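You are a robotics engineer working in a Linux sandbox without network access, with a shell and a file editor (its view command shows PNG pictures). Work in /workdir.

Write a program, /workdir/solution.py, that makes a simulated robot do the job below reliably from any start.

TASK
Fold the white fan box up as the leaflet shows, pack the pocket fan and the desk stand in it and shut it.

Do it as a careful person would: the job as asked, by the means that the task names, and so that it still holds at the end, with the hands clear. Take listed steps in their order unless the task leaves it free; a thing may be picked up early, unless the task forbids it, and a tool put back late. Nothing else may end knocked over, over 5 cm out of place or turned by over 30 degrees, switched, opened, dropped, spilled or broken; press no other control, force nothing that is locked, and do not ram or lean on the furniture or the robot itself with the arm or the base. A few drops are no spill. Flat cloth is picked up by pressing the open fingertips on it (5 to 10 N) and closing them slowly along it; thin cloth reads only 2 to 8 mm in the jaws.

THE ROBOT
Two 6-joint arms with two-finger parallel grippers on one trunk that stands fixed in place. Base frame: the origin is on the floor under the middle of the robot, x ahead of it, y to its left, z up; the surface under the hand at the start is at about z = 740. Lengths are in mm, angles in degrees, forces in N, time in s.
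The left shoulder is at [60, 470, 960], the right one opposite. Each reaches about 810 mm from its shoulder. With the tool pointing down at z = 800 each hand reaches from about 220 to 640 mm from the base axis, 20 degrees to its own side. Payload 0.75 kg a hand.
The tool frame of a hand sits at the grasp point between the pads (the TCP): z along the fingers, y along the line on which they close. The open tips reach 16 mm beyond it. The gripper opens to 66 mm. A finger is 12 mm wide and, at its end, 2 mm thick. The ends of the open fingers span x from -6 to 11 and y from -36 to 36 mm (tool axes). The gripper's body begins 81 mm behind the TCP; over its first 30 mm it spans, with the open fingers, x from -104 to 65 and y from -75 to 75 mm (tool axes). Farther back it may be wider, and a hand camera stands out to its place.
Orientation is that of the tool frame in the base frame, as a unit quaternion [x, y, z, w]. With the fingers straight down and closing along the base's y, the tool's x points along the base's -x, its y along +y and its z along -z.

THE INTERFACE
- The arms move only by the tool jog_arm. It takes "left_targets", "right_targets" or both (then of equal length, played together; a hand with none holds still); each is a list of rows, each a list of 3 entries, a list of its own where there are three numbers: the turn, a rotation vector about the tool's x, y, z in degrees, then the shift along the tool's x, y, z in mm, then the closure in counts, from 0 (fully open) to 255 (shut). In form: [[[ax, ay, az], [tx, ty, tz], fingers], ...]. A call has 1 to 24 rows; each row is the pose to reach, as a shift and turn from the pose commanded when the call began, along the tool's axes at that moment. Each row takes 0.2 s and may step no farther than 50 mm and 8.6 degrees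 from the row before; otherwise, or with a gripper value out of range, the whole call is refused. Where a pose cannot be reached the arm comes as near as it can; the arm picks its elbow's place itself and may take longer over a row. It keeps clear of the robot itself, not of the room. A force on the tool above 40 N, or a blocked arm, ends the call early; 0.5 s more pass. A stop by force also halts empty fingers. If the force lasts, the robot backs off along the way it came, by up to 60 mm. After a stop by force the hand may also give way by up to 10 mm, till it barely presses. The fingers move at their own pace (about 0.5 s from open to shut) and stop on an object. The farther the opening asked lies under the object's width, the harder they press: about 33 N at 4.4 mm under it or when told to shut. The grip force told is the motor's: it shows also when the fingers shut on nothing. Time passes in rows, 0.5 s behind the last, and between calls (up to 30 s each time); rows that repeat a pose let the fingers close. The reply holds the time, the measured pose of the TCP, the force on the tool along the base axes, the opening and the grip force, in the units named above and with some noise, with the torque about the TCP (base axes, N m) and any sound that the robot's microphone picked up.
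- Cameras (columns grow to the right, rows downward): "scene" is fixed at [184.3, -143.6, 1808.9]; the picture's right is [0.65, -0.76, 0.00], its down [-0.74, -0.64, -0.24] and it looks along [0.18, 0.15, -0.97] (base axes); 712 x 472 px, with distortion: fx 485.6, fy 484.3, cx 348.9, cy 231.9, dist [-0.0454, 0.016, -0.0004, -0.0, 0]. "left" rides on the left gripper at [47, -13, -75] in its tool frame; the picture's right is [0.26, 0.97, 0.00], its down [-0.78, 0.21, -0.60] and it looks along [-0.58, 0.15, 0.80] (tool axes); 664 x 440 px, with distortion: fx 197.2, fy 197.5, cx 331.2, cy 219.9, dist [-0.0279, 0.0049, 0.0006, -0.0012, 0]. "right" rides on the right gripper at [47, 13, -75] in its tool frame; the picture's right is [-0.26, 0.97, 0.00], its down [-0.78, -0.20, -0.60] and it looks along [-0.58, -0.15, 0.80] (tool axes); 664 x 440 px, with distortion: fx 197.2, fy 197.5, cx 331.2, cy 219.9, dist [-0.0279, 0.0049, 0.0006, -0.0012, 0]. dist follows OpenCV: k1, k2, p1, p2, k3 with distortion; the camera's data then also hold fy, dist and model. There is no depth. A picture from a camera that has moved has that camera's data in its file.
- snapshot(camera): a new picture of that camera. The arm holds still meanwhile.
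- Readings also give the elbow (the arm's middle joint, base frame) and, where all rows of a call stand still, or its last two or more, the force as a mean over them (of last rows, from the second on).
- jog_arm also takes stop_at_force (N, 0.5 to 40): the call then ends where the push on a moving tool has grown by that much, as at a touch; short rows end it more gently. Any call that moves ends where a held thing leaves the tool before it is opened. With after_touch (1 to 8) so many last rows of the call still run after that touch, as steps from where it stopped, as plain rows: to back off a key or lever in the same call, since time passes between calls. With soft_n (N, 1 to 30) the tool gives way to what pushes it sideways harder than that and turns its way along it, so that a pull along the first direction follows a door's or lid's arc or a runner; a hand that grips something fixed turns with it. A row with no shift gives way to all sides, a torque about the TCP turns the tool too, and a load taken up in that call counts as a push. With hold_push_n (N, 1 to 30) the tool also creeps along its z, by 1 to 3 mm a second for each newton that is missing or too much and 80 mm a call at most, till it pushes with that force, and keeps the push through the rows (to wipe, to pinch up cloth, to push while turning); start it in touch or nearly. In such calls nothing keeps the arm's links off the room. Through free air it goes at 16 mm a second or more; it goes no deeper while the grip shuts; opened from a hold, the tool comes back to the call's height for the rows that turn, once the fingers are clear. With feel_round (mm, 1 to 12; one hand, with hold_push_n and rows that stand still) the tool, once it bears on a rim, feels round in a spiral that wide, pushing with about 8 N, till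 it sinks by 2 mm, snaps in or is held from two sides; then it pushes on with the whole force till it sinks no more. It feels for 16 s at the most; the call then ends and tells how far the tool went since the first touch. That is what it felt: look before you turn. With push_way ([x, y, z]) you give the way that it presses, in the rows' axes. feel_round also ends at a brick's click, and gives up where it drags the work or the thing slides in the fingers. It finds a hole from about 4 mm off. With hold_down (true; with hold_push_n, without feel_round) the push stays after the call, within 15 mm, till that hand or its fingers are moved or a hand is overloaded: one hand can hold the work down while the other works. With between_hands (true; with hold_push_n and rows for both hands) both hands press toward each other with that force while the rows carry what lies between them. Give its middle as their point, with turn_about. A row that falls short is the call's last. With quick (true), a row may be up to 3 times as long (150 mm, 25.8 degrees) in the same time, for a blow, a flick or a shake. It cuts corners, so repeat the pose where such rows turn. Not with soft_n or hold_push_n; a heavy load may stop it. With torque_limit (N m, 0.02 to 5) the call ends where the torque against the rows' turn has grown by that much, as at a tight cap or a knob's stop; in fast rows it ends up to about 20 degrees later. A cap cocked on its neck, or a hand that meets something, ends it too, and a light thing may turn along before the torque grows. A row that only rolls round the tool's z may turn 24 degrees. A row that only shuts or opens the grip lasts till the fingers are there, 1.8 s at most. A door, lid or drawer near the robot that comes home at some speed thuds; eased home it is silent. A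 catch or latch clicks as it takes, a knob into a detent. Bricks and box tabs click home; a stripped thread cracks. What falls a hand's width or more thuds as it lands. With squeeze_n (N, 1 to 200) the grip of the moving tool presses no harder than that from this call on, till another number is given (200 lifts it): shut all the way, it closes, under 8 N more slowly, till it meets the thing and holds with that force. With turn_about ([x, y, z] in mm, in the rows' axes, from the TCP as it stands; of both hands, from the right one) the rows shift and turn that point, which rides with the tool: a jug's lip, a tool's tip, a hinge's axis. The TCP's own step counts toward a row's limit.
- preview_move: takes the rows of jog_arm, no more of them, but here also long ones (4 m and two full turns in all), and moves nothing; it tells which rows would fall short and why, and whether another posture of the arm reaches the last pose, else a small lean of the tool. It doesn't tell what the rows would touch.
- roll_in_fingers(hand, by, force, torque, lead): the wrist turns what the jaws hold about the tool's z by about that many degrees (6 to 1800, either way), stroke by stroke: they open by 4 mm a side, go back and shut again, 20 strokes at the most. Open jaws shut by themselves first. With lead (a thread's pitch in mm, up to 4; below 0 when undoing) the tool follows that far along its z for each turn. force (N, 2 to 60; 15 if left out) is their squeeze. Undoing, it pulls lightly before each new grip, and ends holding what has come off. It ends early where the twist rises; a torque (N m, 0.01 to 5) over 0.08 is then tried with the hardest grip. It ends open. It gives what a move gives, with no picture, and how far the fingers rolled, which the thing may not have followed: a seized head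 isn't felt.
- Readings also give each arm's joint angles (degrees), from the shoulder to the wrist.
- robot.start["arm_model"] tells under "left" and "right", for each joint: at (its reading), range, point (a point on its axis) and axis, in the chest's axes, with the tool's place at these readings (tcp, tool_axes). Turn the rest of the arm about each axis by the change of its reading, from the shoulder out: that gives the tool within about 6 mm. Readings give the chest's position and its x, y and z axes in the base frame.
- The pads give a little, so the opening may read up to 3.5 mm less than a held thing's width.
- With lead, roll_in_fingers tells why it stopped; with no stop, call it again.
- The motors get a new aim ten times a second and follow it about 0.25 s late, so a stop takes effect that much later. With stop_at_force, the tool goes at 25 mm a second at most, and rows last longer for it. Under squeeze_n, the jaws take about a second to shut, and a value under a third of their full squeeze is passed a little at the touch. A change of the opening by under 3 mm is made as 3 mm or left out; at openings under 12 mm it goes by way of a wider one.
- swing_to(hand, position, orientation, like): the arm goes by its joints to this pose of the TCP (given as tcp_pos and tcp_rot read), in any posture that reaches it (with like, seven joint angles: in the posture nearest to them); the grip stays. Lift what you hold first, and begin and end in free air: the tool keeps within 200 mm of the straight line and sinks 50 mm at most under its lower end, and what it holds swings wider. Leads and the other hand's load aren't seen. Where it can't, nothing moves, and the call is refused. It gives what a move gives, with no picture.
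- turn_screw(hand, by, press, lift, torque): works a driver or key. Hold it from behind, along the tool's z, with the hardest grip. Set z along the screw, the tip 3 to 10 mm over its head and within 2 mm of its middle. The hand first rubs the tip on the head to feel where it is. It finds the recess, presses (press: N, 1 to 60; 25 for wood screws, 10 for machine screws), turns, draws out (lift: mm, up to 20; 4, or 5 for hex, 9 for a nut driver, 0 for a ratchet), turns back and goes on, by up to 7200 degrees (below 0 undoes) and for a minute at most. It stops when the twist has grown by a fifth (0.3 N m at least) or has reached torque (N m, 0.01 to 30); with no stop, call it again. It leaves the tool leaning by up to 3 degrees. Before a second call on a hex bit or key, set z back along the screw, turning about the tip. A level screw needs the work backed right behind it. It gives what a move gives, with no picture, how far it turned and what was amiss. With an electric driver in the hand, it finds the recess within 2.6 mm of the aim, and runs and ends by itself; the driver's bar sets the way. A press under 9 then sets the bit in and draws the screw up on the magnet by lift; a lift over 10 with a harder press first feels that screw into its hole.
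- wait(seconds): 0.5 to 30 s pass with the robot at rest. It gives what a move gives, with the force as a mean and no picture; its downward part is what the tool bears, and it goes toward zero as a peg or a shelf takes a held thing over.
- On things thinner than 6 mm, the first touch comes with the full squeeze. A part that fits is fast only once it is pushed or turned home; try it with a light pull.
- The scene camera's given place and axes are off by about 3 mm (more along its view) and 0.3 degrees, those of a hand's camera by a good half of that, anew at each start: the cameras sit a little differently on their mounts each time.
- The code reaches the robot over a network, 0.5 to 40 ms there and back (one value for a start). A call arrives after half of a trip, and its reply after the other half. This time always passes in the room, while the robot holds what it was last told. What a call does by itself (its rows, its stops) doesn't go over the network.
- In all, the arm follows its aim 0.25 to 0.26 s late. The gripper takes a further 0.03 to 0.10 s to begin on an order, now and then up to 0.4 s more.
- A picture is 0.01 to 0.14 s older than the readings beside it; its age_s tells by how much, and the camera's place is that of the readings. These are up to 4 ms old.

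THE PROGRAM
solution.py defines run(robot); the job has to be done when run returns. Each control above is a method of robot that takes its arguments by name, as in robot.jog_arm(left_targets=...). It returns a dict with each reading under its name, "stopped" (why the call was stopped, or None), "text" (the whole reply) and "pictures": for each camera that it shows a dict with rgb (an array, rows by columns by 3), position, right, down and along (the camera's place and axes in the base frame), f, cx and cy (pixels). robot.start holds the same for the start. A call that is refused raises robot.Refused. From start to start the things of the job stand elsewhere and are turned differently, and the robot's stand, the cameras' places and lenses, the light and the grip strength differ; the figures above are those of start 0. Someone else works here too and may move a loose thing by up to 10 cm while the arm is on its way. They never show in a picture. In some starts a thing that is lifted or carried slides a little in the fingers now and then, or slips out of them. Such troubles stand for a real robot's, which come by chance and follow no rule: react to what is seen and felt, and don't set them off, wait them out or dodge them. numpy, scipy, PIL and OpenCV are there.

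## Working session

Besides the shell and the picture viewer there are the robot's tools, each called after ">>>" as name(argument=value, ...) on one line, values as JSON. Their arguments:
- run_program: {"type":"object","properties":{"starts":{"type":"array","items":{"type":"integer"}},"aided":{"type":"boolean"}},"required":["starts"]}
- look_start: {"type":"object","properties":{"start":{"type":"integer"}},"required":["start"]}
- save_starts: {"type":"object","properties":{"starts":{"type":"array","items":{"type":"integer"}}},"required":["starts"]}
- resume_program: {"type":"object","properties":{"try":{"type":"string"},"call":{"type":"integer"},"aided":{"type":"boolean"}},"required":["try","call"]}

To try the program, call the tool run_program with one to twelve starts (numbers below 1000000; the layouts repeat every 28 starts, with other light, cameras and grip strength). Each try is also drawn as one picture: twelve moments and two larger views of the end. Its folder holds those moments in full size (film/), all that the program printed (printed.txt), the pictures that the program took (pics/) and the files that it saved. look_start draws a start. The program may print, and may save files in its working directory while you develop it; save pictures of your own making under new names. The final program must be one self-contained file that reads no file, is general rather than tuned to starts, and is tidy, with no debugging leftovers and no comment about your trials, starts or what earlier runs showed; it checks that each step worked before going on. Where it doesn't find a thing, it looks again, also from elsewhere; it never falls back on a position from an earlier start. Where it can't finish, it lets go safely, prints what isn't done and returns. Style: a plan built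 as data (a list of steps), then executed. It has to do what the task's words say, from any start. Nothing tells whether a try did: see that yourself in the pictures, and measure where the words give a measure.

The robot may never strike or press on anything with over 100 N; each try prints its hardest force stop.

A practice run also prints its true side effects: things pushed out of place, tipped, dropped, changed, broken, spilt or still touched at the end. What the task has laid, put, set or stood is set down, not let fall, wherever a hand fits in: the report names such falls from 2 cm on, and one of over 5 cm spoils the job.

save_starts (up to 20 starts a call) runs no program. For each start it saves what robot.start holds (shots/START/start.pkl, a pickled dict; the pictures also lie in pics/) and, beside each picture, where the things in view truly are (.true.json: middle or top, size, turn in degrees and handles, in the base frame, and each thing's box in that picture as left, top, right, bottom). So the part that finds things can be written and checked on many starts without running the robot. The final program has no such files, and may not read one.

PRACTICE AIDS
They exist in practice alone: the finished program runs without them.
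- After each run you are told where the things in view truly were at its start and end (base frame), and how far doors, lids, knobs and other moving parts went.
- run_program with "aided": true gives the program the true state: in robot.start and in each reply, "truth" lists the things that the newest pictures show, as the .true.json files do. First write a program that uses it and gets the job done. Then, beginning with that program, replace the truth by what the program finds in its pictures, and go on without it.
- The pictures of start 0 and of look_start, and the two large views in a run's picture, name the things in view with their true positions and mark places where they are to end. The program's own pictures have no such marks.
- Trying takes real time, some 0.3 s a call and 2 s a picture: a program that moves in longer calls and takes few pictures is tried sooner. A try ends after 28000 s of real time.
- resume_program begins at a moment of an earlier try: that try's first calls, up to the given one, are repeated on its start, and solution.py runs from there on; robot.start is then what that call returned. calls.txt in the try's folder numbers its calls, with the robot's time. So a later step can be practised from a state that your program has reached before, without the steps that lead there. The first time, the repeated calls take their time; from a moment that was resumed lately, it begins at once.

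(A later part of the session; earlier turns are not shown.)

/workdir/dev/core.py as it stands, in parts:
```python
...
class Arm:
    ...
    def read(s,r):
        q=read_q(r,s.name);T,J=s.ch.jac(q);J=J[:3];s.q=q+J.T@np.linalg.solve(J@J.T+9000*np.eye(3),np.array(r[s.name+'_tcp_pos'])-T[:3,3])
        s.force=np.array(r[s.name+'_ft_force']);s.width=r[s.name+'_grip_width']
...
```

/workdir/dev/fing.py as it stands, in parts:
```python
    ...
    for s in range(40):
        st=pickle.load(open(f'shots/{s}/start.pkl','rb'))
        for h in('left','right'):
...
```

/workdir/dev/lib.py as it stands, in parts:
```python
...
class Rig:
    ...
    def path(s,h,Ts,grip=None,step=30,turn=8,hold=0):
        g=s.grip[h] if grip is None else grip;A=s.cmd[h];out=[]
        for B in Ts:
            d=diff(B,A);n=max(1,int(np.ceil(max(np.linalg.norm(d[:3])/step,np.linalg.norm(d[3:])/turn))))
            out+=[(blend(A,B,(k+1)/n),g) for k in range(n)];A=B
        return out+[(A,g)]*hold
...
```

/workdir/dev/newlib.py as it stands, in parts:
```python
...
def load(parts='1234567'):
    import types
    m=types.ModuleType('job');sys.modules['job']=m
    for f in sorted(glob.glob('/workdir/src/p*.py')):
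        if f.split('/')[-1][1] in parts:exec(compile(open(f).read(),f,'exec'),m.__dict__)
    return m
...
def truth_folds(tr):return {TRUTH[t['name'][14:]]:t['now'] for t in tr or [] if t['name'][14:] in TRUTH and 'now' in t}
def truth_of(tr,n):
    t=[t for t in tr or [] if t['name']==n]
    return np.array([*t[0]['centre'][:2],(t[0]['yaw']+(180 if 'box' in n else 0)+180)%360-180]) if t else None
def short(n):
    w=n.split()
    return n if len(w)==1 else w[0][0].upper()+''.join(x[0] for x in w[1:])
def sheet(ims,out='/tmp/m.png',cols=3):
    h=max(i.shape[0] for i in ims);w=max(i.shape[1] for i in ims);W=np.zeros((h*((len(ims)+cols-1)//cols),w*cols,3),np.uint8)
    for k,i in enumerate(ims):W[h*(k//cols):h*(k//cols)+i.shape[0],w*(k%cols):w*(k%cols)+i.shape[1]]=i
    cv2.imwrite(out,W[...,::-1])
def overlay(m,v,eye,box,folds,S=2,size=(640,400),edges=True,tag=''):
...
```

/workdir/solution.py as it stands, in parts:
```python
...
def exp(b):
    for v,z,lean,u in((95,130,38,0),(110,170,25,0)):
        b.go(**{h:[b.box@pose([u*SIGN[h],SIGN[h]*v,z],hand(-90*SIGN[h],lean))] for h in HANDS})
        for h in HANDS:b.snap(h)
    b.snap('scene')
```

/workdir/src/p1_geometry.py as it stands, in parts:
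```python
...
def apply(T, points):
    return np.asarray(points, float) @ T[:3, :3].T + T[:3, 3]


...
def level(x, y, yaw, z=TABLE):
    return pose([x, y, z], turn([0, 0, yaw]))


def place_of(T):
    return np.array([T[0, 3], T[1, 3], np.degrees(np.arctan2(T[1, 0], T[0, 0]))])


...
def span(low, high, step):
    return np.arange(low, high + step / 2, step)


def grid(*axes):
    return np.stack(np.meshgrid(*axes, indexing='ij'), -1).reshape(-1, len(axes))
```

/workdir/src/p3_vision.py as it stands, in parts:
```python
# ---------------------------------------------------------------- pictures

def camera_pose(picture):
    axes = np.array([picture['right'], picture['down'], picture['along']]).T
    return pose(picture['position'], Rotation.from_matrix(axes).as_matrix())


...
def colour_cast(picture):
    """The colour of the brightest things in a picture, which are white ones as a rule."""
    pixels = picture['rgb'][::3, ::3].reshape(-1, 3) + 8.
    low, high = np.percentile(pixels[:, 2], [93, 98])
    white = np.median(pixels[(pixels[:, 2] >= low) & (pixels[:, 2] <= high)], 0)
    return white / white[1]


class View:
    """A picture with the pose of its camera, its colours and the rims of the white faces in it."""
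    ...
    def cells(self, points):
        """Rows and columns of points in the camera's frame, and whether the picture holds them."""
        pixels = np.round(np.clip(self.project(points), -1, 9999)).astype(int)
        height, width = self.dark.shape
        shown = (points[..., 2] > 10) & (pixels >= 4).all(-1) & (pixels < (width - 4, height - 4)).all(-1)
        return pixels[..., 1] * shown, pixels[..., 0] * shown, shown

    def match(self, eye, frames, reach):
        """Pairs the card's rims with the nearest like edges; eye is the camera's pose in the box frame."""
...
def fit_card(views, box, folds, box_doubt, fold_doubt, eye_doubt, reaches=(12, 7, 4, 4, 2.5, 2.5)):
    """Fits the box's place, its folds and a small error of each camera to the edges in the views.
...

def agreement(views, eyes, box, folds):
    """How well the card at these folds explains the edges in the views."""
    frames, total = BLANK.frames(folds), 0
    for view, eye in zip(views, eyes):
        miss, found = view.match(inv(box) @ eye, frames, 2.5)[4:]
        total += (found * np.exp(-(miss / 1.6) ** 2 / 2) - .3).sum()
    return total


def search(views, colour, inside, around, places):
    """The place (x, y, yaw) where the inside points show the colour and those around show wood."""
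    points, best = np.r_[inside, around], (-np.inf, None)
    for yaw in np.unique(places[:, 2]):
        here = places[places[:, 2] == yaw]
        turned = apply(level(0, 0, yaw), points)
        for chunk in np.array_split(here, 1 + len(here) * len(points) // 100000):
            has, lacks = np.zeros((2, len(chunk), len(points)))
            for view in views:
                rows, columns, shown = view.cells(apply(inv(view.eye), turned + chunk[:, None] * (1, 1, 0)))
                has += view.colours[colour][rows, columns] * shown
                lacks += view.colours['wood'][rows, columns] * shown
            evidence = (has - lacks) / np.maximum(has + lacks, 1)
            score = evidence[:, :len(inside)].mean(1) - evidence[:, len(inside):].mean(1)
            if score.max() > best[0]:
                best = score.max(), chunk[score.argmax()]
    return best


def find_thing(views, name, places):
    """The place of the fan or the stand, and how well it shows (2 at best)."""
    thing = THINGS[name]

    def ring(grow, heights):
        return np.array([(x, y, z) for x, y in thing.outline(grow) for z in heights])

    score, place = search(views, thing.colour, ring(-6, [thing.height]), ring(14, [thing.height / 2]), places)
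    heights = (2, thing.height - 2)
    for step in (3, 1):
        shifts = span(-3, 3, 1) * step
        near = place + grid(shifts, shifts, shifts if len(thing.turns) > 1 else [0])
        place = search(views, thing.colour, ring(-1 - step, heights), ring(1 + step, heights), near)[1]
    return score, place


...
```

```bash
cd /workdir/src; python3 - <<'E'
s=open('p3_vision.py').read()
a=s.index("def agreement(");b=s.index("def search(")
s=s[:a]+'''def read_card(views, box, folds, changed=()):
    """The box's place and folds; the hinges named as changed are tried through their whole range."""
    eye_doubt = [(1.5, 1.5, 2, .15, .15, .15) if view.camera == 'scene' else (.7, .7, .7, .15, .15, .15) for view in views]
    fold_doubt = {name: 3 for name in BLANK.hinges if folds[name] or name in changed}
    fit = fit_card(views, box, folds, (10, 10, 4), fold_doubt, eye_doubt)
    if not changed:
        return fit
    expected, folds = folds, dict(fit.folds)

    def agreement(name, angle, settled):
        frames, total = BLANK.frames({**folds, name: angle}), -abs(angle - expected[name]) / 30
        for view, eye in zip(views, fit.eyes):
            panel, _, miss, found = view.match(inv(fit.box) @ eye, frames, 2.5)[2:]
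            total += (found * np.exp(-(miss / 1.6) ** 2 / 2) - .3)[settled[panel]].sum()
        return total

    for i, name in enumerate(changed):
        settled = ~BLANK.carried[:, [BLANK.hinges.index(later) for later in changed[i + 1:]]].any(1)
        angles = span(-39 if 'ear' in name else 0, 120, 3)
        folds[name] = max(angles, key=lambda angle: agreement(name, angle, settled))
    return fit_card(views, fit.box, folds, (5, 5, 2), fold_doubt, eye_doubt, (4, 4, 2.5, 2.5))


'''+s[b:]
s=s.replace('''            score = evidence[:, :len(inside)].mean(1) - evidence[:, len(inside):].mean(1)
''','''            parts = np.array([evidence[:, :len(inside)].mean(1), -evidence[:, len(inside):].mean(1)])
            score = .5 * (parts.min(0) + parts.mean(0))
''').replace("(2 at best)","(1 at best)")
open('p3_vision.py','w').write(s)
E
cd /workdir; cat > /tmp/a.py <<'E'
import sys; sys.path.insert(0,'/workdir/dev')
from newlib import *
m=load('123');rng=np.random.default_rng(0)
for run in sys.argv[1:]:
    D=pickle.load(open(glob.glob(f'runs/{run}*/log.pkl')[0],'rb'));L=D['shots'];cast={}
    for s in L:cast.setdefault(s['cam'],[]).append(m.colour_cast(s['pic']))
    prev=None
    for i in range(len(L)-2):
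        S=L[i:i+3]
        if [s['cam'] for s in S]!=['scene','left','right'] or S[2]['n']-S[0]['n']!=2:continue
        tf={n:0 for n in m.BLANK.hinges}
        for l in D['log']:
            if l['n']<=S[2]['n']:tf.update(truth_folds(l['r'].get('truth')))
        tb=truth_of(S[0]['truth'],'white fan box');V=[m.View(s['cam'],s['pic'],s['eye'],np.median(cast[s['cam']],0)) for s in S]
        prev=prev or {n:round(a) for n,a in tf.items()};ch=[n for n in m.BLANK.hinges if abs(tf[n]-prev[n])>12]
        for mode in('exp','old'):
            F={n:(round(tf[n]/88)*88 if mode=='exp' and n in ch else prev[n]) for n in tf};t=time.time()
            f=m.read_card(V,m.level(*(tb+rng.normal(0,1,3)*[6,6,2])),F,ch)
            print(run,S[0]['n'],mode,m.place_of(f.box)-tb,f.found,f'{f.share:.2f} t{time.time()-t:.1f}',*[f"{short(n)}{'*'*(n in ch)}={tf[n]:.0f}{f.folds[n]-tf[n]:+.1f}" for n in tf if n in ch or abs(f.folds[n]-tf[n])>1.5])
            if not ch:break
        prev={n:round(a) for n,a in tf.items()}
E
ulimit -v 2500000; export OMP_NUM_THREADS=1; timeout 550 python3 /tmp/a.py 036 042 050 053 064 079_start3 079_start5 079_start16 079_start22
```

```text
036 104 exp [-1.   2.6  0.2] 709 0.89 t0.1
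036 123 exp [-0.5  2.6  0.4] 752 0.92 t1.9 Ns*=87+32.8 Nfe*=-13+16.2 Nbe*=-13+16.8
036 123 old [-0.5  2.6  0.4] 751 0.92 t1.9 Ns*=87+31.2 Nfe*=-13+16.2 Nbe*=-13+18.4
036 132 exp [-0.6  1.8  0.4] 724 0.86 t0.1
036 159 exp [0.1 2.7 0.4] 657 0.96 t1.3 Ffe*=86-1.7 Nfe*=86-2.5
036 159 old [0.1 2.7 0.4] 657 0.96 t1.5 Ffe*=86-1.8 Nfe*=86-2.6
036 186 exp [-0.4  1.7 -0.1] 583 0.94 t1.5 Ffe=85-1.8 Fbe*=85-0.0 Nbe*=87-0.2
036 186 old [-0.4  1.7 -0.2] 589 0.93 t1.5 Ffe=85-1.8 Fbe*=85-0.0 Nbe*=87-55.5
042 206 exp [-0.6  2.4  0.1] 601 0.91 t0.2 Ffe=85-1.7
042 223 exp [-0.9 -1.1  0.2] 582 0.88 t0.1 inner=11-11.1 Ffe=85-2.4 Ns=88+1.6
050 268 exp [-0.2  1.6  0.6] 504 0.72 t0.1 front=90-1.8 rim=80-10.1 Fs=90+1.5
050 277 exp [ 0.1  2.  -0.2] 462 0.70 t0.1 front=90-2.0 rim=80-7.7 Fs=90+1.7
053 377 exp [ 0.4  2.9 -0.2] 538 0.73 t0.1 rim=80-10.0 Fbe=85-2.7
064 377 exp [ 0.3  1.7 -0.3] 503 0.79 t0.2 front=90-2.2 rim=80-6.7 Fs=90+1.8
064 386 exp [ 1.   1.8 -0.2] 439 0.75 t0.2 front=90-2.6 rim=80-6.4 Fs=90+1.6
079_start3 36 exp [ 4.4 -1.7 -0.1] 567 0.79 t0.2
079_start3 50 exp [ 4.9 -1.9 -0.4] 560 0.79 t0.7 Fs*=14+0.2
079_start3 50 old [ 4.9 -1.9 -0.4] 560 0.79 t0.7 Fs*=14+0.2
079_start3 66 exp [ 4.5 -1.9 -0.2] 538 0.79 t0.7 Fs*=80+0.3
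079_start3 66 old [ 4.5 -1.9 -0.2] 538 0.79 t0.6 Fs*=80+0.3
079_start5 36 exp [-2.6 -3.1 -0.4] 638 0.85 t0.1
079_start5 53 exp [-2.8 -2.5  0.3] 639 0.86 t0.6 Fs*=13-0.4
079_start5 53 old [-2.8 -2.5  0.3] 639 0.86 t0.6 Fs*=13-0.4
079_start5 69 exp [-1.6 -2.1  0.4] 605 0.85 t0.7 Fs*=80+0.4
079_start5 69 old [-1.6 -2.1  0.4] 605 0.85 t0.6 Fs*=80+0.4
079_start16 36 exp [-1.5  2.4  0.5] 625 0.83 t0.1
079_start16 53 exp [-2.2  2.2  0.4] 641 0.84 t0.1 Fs=3-2.7
079_start16 68 exp [-2.   2.8  0.4] 629 0.86 t0.2
079_start22 36 exp [-3.3  1.3  0.6] 612 0.87 t0.1
079_start22 53 exp [-1.8  0.7  0.5] 606 0.87 t0.1
079_start22 69 exp [-2.2  1.1  0.5] 565 0.83 t0.1 Fs=8-7.9
```

```bash
cd /workdir; cat > /tmp/b.py <<'E'
import sys; sys.path.insert(0,'/workdir/dev')
from newlib import *
m=load('123');ims=[]
D=pickle.load(open(glob.glob(f'runs/036*/log.pkl')[0],'rb'));L=D['shots']
for n0,name in((123,'near side'),(186,'near back ear')):
    S=[s for s in L if n0<=s['n']<n0+3];tf={n:0 for n in m.BLANK.hinges}
    for l in D['log']:
        if l['n']<=S[2]['n']:tf.update(truth_folds(l['r'].get('truth')))
    V=[m.View(s['cam'],s['pic'],s['eye'],m.colour_cast(s['pic'])) for s in S]
    f=m.read_card(V,m.level(*truth_of(S[0]['truth'],'white fan box')),tf)
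    for v,e in zip(V,f.eyes):
        o=[]
        for a in range(0,121,6):
            panel,_,miss,found=v.match(m.inv(f.box)@e,m.BLANK.frames({**f.folds,name:a}),2.5)[2:];sc=found*np.exp(-(miss/1.6)**2/2)-.3;k=panel==m.BLANK.names.index(name)
            o.append((sc[k].sum(),sc[~m.BLANK.carried[panel,m.BLANK.hinges.index(name)]].sum()))
        o=np.array(o);print(v.camera,o[:,0].round().astype(int),(o[:,1]-o[:,1].max()).round().astype(int))
        ims.append(overlay(m,v,e,f.box,f.folds,size=(560,440)))
sheet(ims)
E
ulimit -v 2500000; export OMP_NUM_THREADS=1; timeout 550 python3 /tmp/b.py
```

```text
scene [-7 -7 -7 -7 -7 -7 -7 -8 -7 -8 -8 -2  0  0  7  7  8  8  8  9 10] [-22 -22 -20 -19 -19 -18 -18 -18 -18 -18 -18 -18   0 -20 -22 -24 -24 -24  -9  -7  -7]
left [-2 -3 -3 -1 -2 -1 -1 -1  0  0  0  0  0  0  0  0  0  0  0  0  0] [-6 -6 -6 -6 -6 -4 -4 -4 -4 -2 -2 -1 -1  0  0  0  0  0  0  0  0]
right [ 0  0  0  0  0  0  0  0  0  0  0  0  0  0  0  0  0  0 -1  0  0] [-9 -8 -8 -8 -6 -6 -6 -4 -3 -1 -1 -1 -1  0  0  0  0  0  0 -3 -6]
scene [0 0 0 0 0 0 0 0 0 0 0 0 0 0 0 0 0 0 0 0 0] [-7 -1 -1  0  0  0  0  0  0  0  0  0  0  0  0  0  0  0  0  0  0]
left [ 1  2  3  3  3  2  1 -1 -1 -1 -1  0  0  0  0  0 -1 -1 -3 -3 -3] [-1 -1 -1 -1 -1  0  0  0  0  0  0  0  0  0  0  0  0  0  0  0  0]
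right [-3 -2 -3 -3 -2 -2  0  0  0  0  0  0  0  0  0  0  0  0  0  0  0] [-5 -5 -4 -3 -2 -1  0  0  0  0  0  0  0  0  0  0  0  0  0  0  0]
```

View /tmp/m.png

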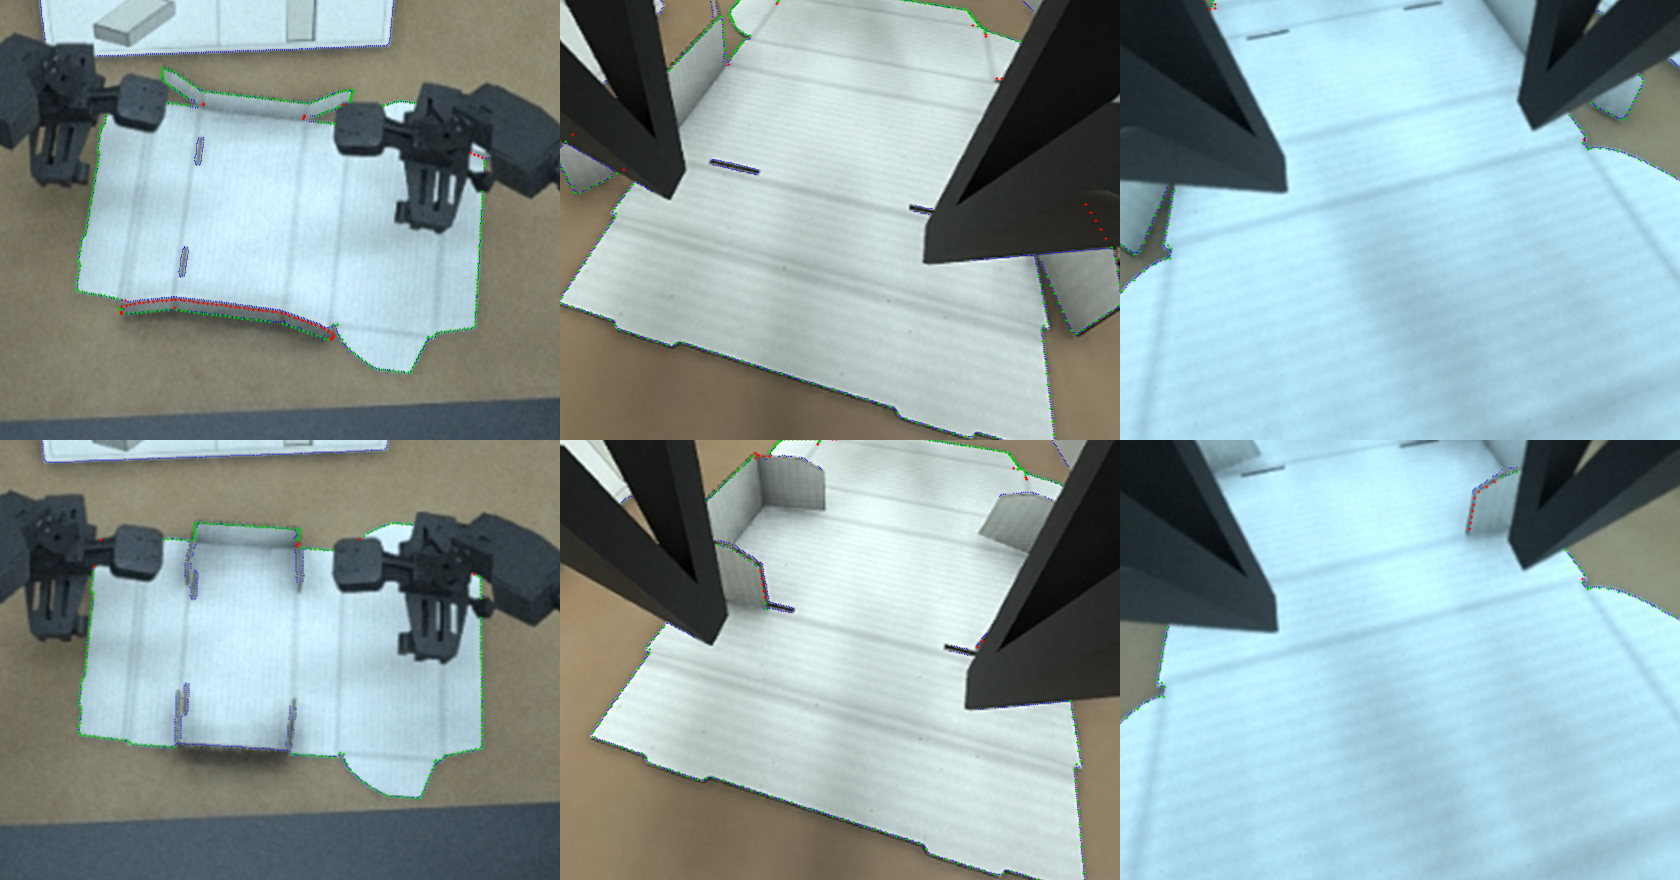

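```bash
cd /workdir; ulimit -v 2500000; export OMP_NUM_THREADS=1; ls /tmp/cal.pkl; timeout 500 python3 dev/cal4.py | grep -v chain | cut -c1-250; cat dev/cmdfit.py | head -30; grep -h "stopped" runs/*/out.txt | cut -d' ' -f2- | sed 's/[0-9]\+/N/g' | sort | uniq -c | sort -rn | head
```

```text
/tmp/cal.pkl
start22 off chi 139 [0.42, 0.56, 0.59, 0.22, 0.08, 0.12] box [-2.9  1.   0.5] [[], []] z [3.  2.4 2.6 2.1 2.2 2.2]
start22 flex chi 127 [0.44, 0.6, 0.51, 0.21, 0.09, 0.12] box [-2.8  1.   0.5] [[0.0, -0.04, -0.05, -0.35, 0.34, 0.27], [-0.0, 0.02, -0.1, 0.23, -0.02, 0.02]] z [3.4 2.  4.  1.8 1.9 1.8]
start22 z chi 111 [0.46, 0.58, 0.51, 0.2, 0.07, 0.08] box [-3.5  1.7  0.6] [[-4.52], [-2.48]] z [3.5 1.8 4.  1.8 1.6 2.3]
start22 base chi 89 [0.38, 0.61, 0.48, 0.2, 0.07, 0.08] box [-0.5  1.   0.3] [[0.24, 1.03, -1.6, -0.15, 0.65, 0.05], [-0.22, -1.13, -1.97, 0.0, -0.07, 0.01]] z [0.9 0.9 0.6 1.6 1.3 1.7]
start3 off chi 171 [1.17, 1.27, 0.92, 0.17, 0.07, 0.18] box [ 5.4 -2.2 -0. ] [[], []] z [ 0.9  1.1  0.1 -0.1  1.7  1.5  2.   2. ]
start3 flex chi 122 [1.13, 1.12, 0.59, 0.18, 0.1, 0.18] box [ 5.4 -1.6  0. ] [[0.0, 0.02, -0.27, 0.44, 0.36, -0.04], [-0.0, -0.14, 0.21, -0.2, 0.47, 0.1]] z [ 0.   0.1 -0.4 -0.5  1.2  2.   4.7  4.8]
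start3 z chi 167 [1.17, 1.27, 0.89, 0.18, 0.08, 0.19] box [ 5.2 -2.1 -0. ] [[-1.65], [-1.14]] z [0.7 0.8 0.5 0.3 1.3 1.4 2.1 2.2]
start3 base chi 153 [1.26, 1.26, 0.79, 0.18, 0.08, 0.19] box [ 5.4 -3.1 -0.2] [[-0.26, -0.89, -1.04, -0.36, 0.23, -0.01], [-0.19, 1.23, -1.72, -0.29, 0.15, 0.05]] z [ 0.4  0.1 -1.1 -1.3  1.6  1.7  2.6  2.7]
start5 off chi 157 [0.63, 0.84, 0.31, 0.12, 0.12, 0.1] box [-3.7 -2.2  0.4] [[], []] z [2.7 2.7 1.7 2.1 2.5 2.9]
start5 flex chi 141 [0.59, 0.79, 0.29, 0.12, 0.1, 0.1] box [-3.9 -2.5  0.4] [[0.0, 0.01, -0.14, -0.2, 0.47, 0.02], [-0.0, -0.02, 0.16, -0.17, 0.21, -0.09]] z [2.2 2.1 1.7 2.7 3.2 3.6]
start5 z chi 147 [0.66, 0.81, 0.33, 0.11, 0.11, 0.09] box [-3.8 -1.7  0.4] [[-2.57], [-0.99]] z [2.7 2.4 2.5 1.9 2.3 2.9]
start5 base chi 117 [0.57, 0.74, 0.44, 0.1, 0.09, 0.09] box [-0.3 -2.   0.2] [[0.2, 1.43, 0.52, -0.28, 0.55, 0.07], [-0.15, -1.26, 0.48, -0.2, 0.32, 0.02]] z [ 0.8  1.4 -0.9  1.4  2.1  2.6]
start16 off chi 210 [1.15, 0.54, 0.84, 0.17, 0.17, 0.14] box [0.6 6.  0.2] [[], []] z [2.4 1.6 0.5 3.9 2.2 1.5]
start16 flex chi 167 [1.07, 0.58, 0.82, 0.14, 0.18, 0.13] box [0.4 6.8 0.3] [[0.0, -0.01, -0.04, -0.64, 0.7, 0.02], [-0.0, 0.0, -0.29, 0.41, 0.57, 0.06]] z [2.7 1.4 1.1 2.8 1.2 1.1]
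start16 z chi 178 [1.1, 0.53, 0.85, 0.16, 0.16, 0.09] box [0.3 5.1 0.2] [[-2.3], [-4.16]] z [2.3 0.9 0.6 3.9 2.2 2.7]
start16 base chi 132 [0.98, 0.53, 0.75, 0.15, 0.17, 0.1] box [2.8 5.8 0.5] [[0.24, 0.87, -1.79, 0.44, 0.03, 0.05], [-0.41, -1.42, 0.09, 0.6, 0.43, -0.03]] z [2.1 1.4 1.3 0.8 2.1 2.7]
import sys; sys.path.insert(0,'/workdir/dev')
from core import *
import glob
s=pickle.load(open('shots/21/start.pkl','rb'));CH={h:Chain(s['arm_model'][h]) for h in HANDS}
X=[];Y=[];N=[]
for d in sorted(glob.glob('runs/0*_start21/log.pkl')):
    if d<'runs/007':continue
    for l in pickle.load(open(d,'rb'))['log']:
        r=l['r']
        if 'left_tcp_pos' not in r or l['n']<3:continue
        for h in HANDS:
            ch=CH[h];q=l[h]['q'];qc,e=ch.ik(l[h]['cmd'],q);T,p,a=ch.fk(q,True);_,J=ch.jac(q)
            def torque(x,f,j):t=(a*np.cross(x-p,f)).sum(1)/1000;t[j+1:]=0;return t
            g=sum(torque(x,[0,0,-9.81*m],j) for m,x,j in((.8,(p[1]+p[2])/2,1),(.75,.4*p[2]+.6*p[3],2),(.4,(p[3]+p[4])/2,3),(.1,(p[4]+p[5])/2,4),(.8,app(T,[-15,0,-95]),5)))
            tau=J[:3].T@np.array(r[h+'_ft_force'])/1000+J[3:].T@np.array(r[h+'_ft_torque'])
            X.append([tau,g]);Y.append(np.degrees(qc-q));N.append((d[5:8],l['n'],h))
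X=np.array(X);Y=np.array(Y);np.set_printoptions(precision=3)
for j in range(6):
    A=np.c_[X[:,0,j],X[:,1,j],np.ones(len(X))];k=np.ones(len(X),bool)
    for _ in range(3):
        c=np.linalg.lstsq(A[k],Y[k,j],rcond=None)[0];e=Y[:,j]-A@c;k=np.abs(e)<3*e[k].std()
    print(j,c,'K',-1/c[0],'rms',e[k].std(),k.mean(),'worst',N[np.abs(e).argmax()],np.abs(e).max())
     11 >> stopped in row N (left hand): the force on the tool passed its limit at N N (the readings are from after the stop); the commanded pose is now the measured one
      4 >> stopped in row N (right hand): the force on the tool passed its limit at N N (the readings are from after the stop); the commanded pose is now the measured one
      4 >> stopped in row N (left hand): the held thing left the tool; the commanded pose is now the measured one
      2 >> stopped in row N (right hand): the held thing left the tool; the commanded pose is now the measured one
```

```bash
cd /workdir; cat > /tmp/a.py <<'E'
import sys; sys.path.insert(0,'/workdir/dev')
from newlib import *
m=load('123');ims=[]
xs,ys=m.span(130,730,3)[::-1],m.span(-540,540,3)[::-1]
P=np.c_[m.grid(xs,ys),np.full(len(xs)*len(ys),740.)]
for s in (0,3,11,13,17,23,26,22,16,1,2,4):
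    st=pickle.load(open(f'shots/{s}/start.pkl','rb'));p=st['pictures']['scene']
    v=m.View('scene',p,m.camera_pose(p),m.colour_cast(p));r,c,sh=v.cells(m.apply(m.inv(v.eye),P))
    im=(p['rgb'][r,c]*sh[:,None]).reshape(len(xs),len(ys),3).copy()
    for x in(550,):cv2.line(im,(0,(730-x)//3),(999,(730-x)//3),(255,0,0))
    cv2.line(im,(180,0),(180,10),(255,0,0))
    cv2.putText(im,str(s),(4,14),0,.5,(255,255,0));ims.append(im)
sheet(ims,cols=4)
for s in range(28):
    tr=json.load(open(f'shots/{s}/pics/000_scene.true.json'))['things']
    print(s,*[None if truth_of(tr,n) is None else truth_of(tr,n).astype(int) for n in('white fan box','pocket fan','desk stand')],end=' || ' if s%2==0 else '\n')
E
ulimit -v 2500000; export OMP_NUM_THREADS=1; timeout 550 python3 /tmp/a.py
```

```text
0 [358  27 -25] [408 374 -42] [ 502 -345 -103] || 1 [415 -42  -2] [498 366 101] [ 467 -378    8]
2 [375 -26  13] [ 323  261 -120] [ 457 -394   88] || 3 [313  -4  -7] [412 351 -97] [ 410 -344 -180]
4 [406  70  -8] [342 328 158] [ 384 -337   35] || 5 [393  70  -8] [554 352 129] [ 405 -326  -73]
6 [390  84   4] [424 479  21] [ 328 -264   -4] || 7 [398  30 -25] [339 436  62] [ 518 -313  -59]
8 [402 -68   8] [ 485  255 -135] [ 445 -427 -100] || 9 [360 101  -8] [337 494 -70] [ 287 -284    5]
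10 [415 102 -11] [430 436 -28] [ 379 -247   49] || 11 [346  77  21] [369 431 -66] [ 326 -314  -51]
12 [364 -69  14] [ 417  321 -161] [ 325 -441  179] || 13 [311  88   2] [387 384 178] [ 432 -239   55]
14 [364 -93  -9] [349 266 -75] [ 295 -491 -172] || 15 [397 -40  -4] [ 479  234 -149] [ 344 -408   71]
16 [ 391 -114    9] [446 211  -7] [ 584 -444    8] || 17 [320  18  14] [363 432   5] [ 279 -333   45]
18 [392  46 -23] [364 386  12] [ 379 -304  -30] || 19 [420 -34 -14] [ 429  339 -102] [ 354 -409  -20]
20 [460  93  -2] [526 389 -54] [ 445 -369  -51] || 21 [393  94   2] [329 394  43] [ 471 -259 -125]
22 [445  54 -13] [448 418  18] [ 614 -264  168] || 23 [365  71 -19] [458 481  44] [ 254 -334 -101]
24 [372 142  -2] [439 398  20] [ 363 -226 -158] || 25 [361  31  29] [ 391  262 -177] [ 436 -385 -117]
26 [351 115  -8] [359 373  18] [ 255 -240  155] || 27 [391 -27  19] [373 242  13] [ 337 -467  166]
```

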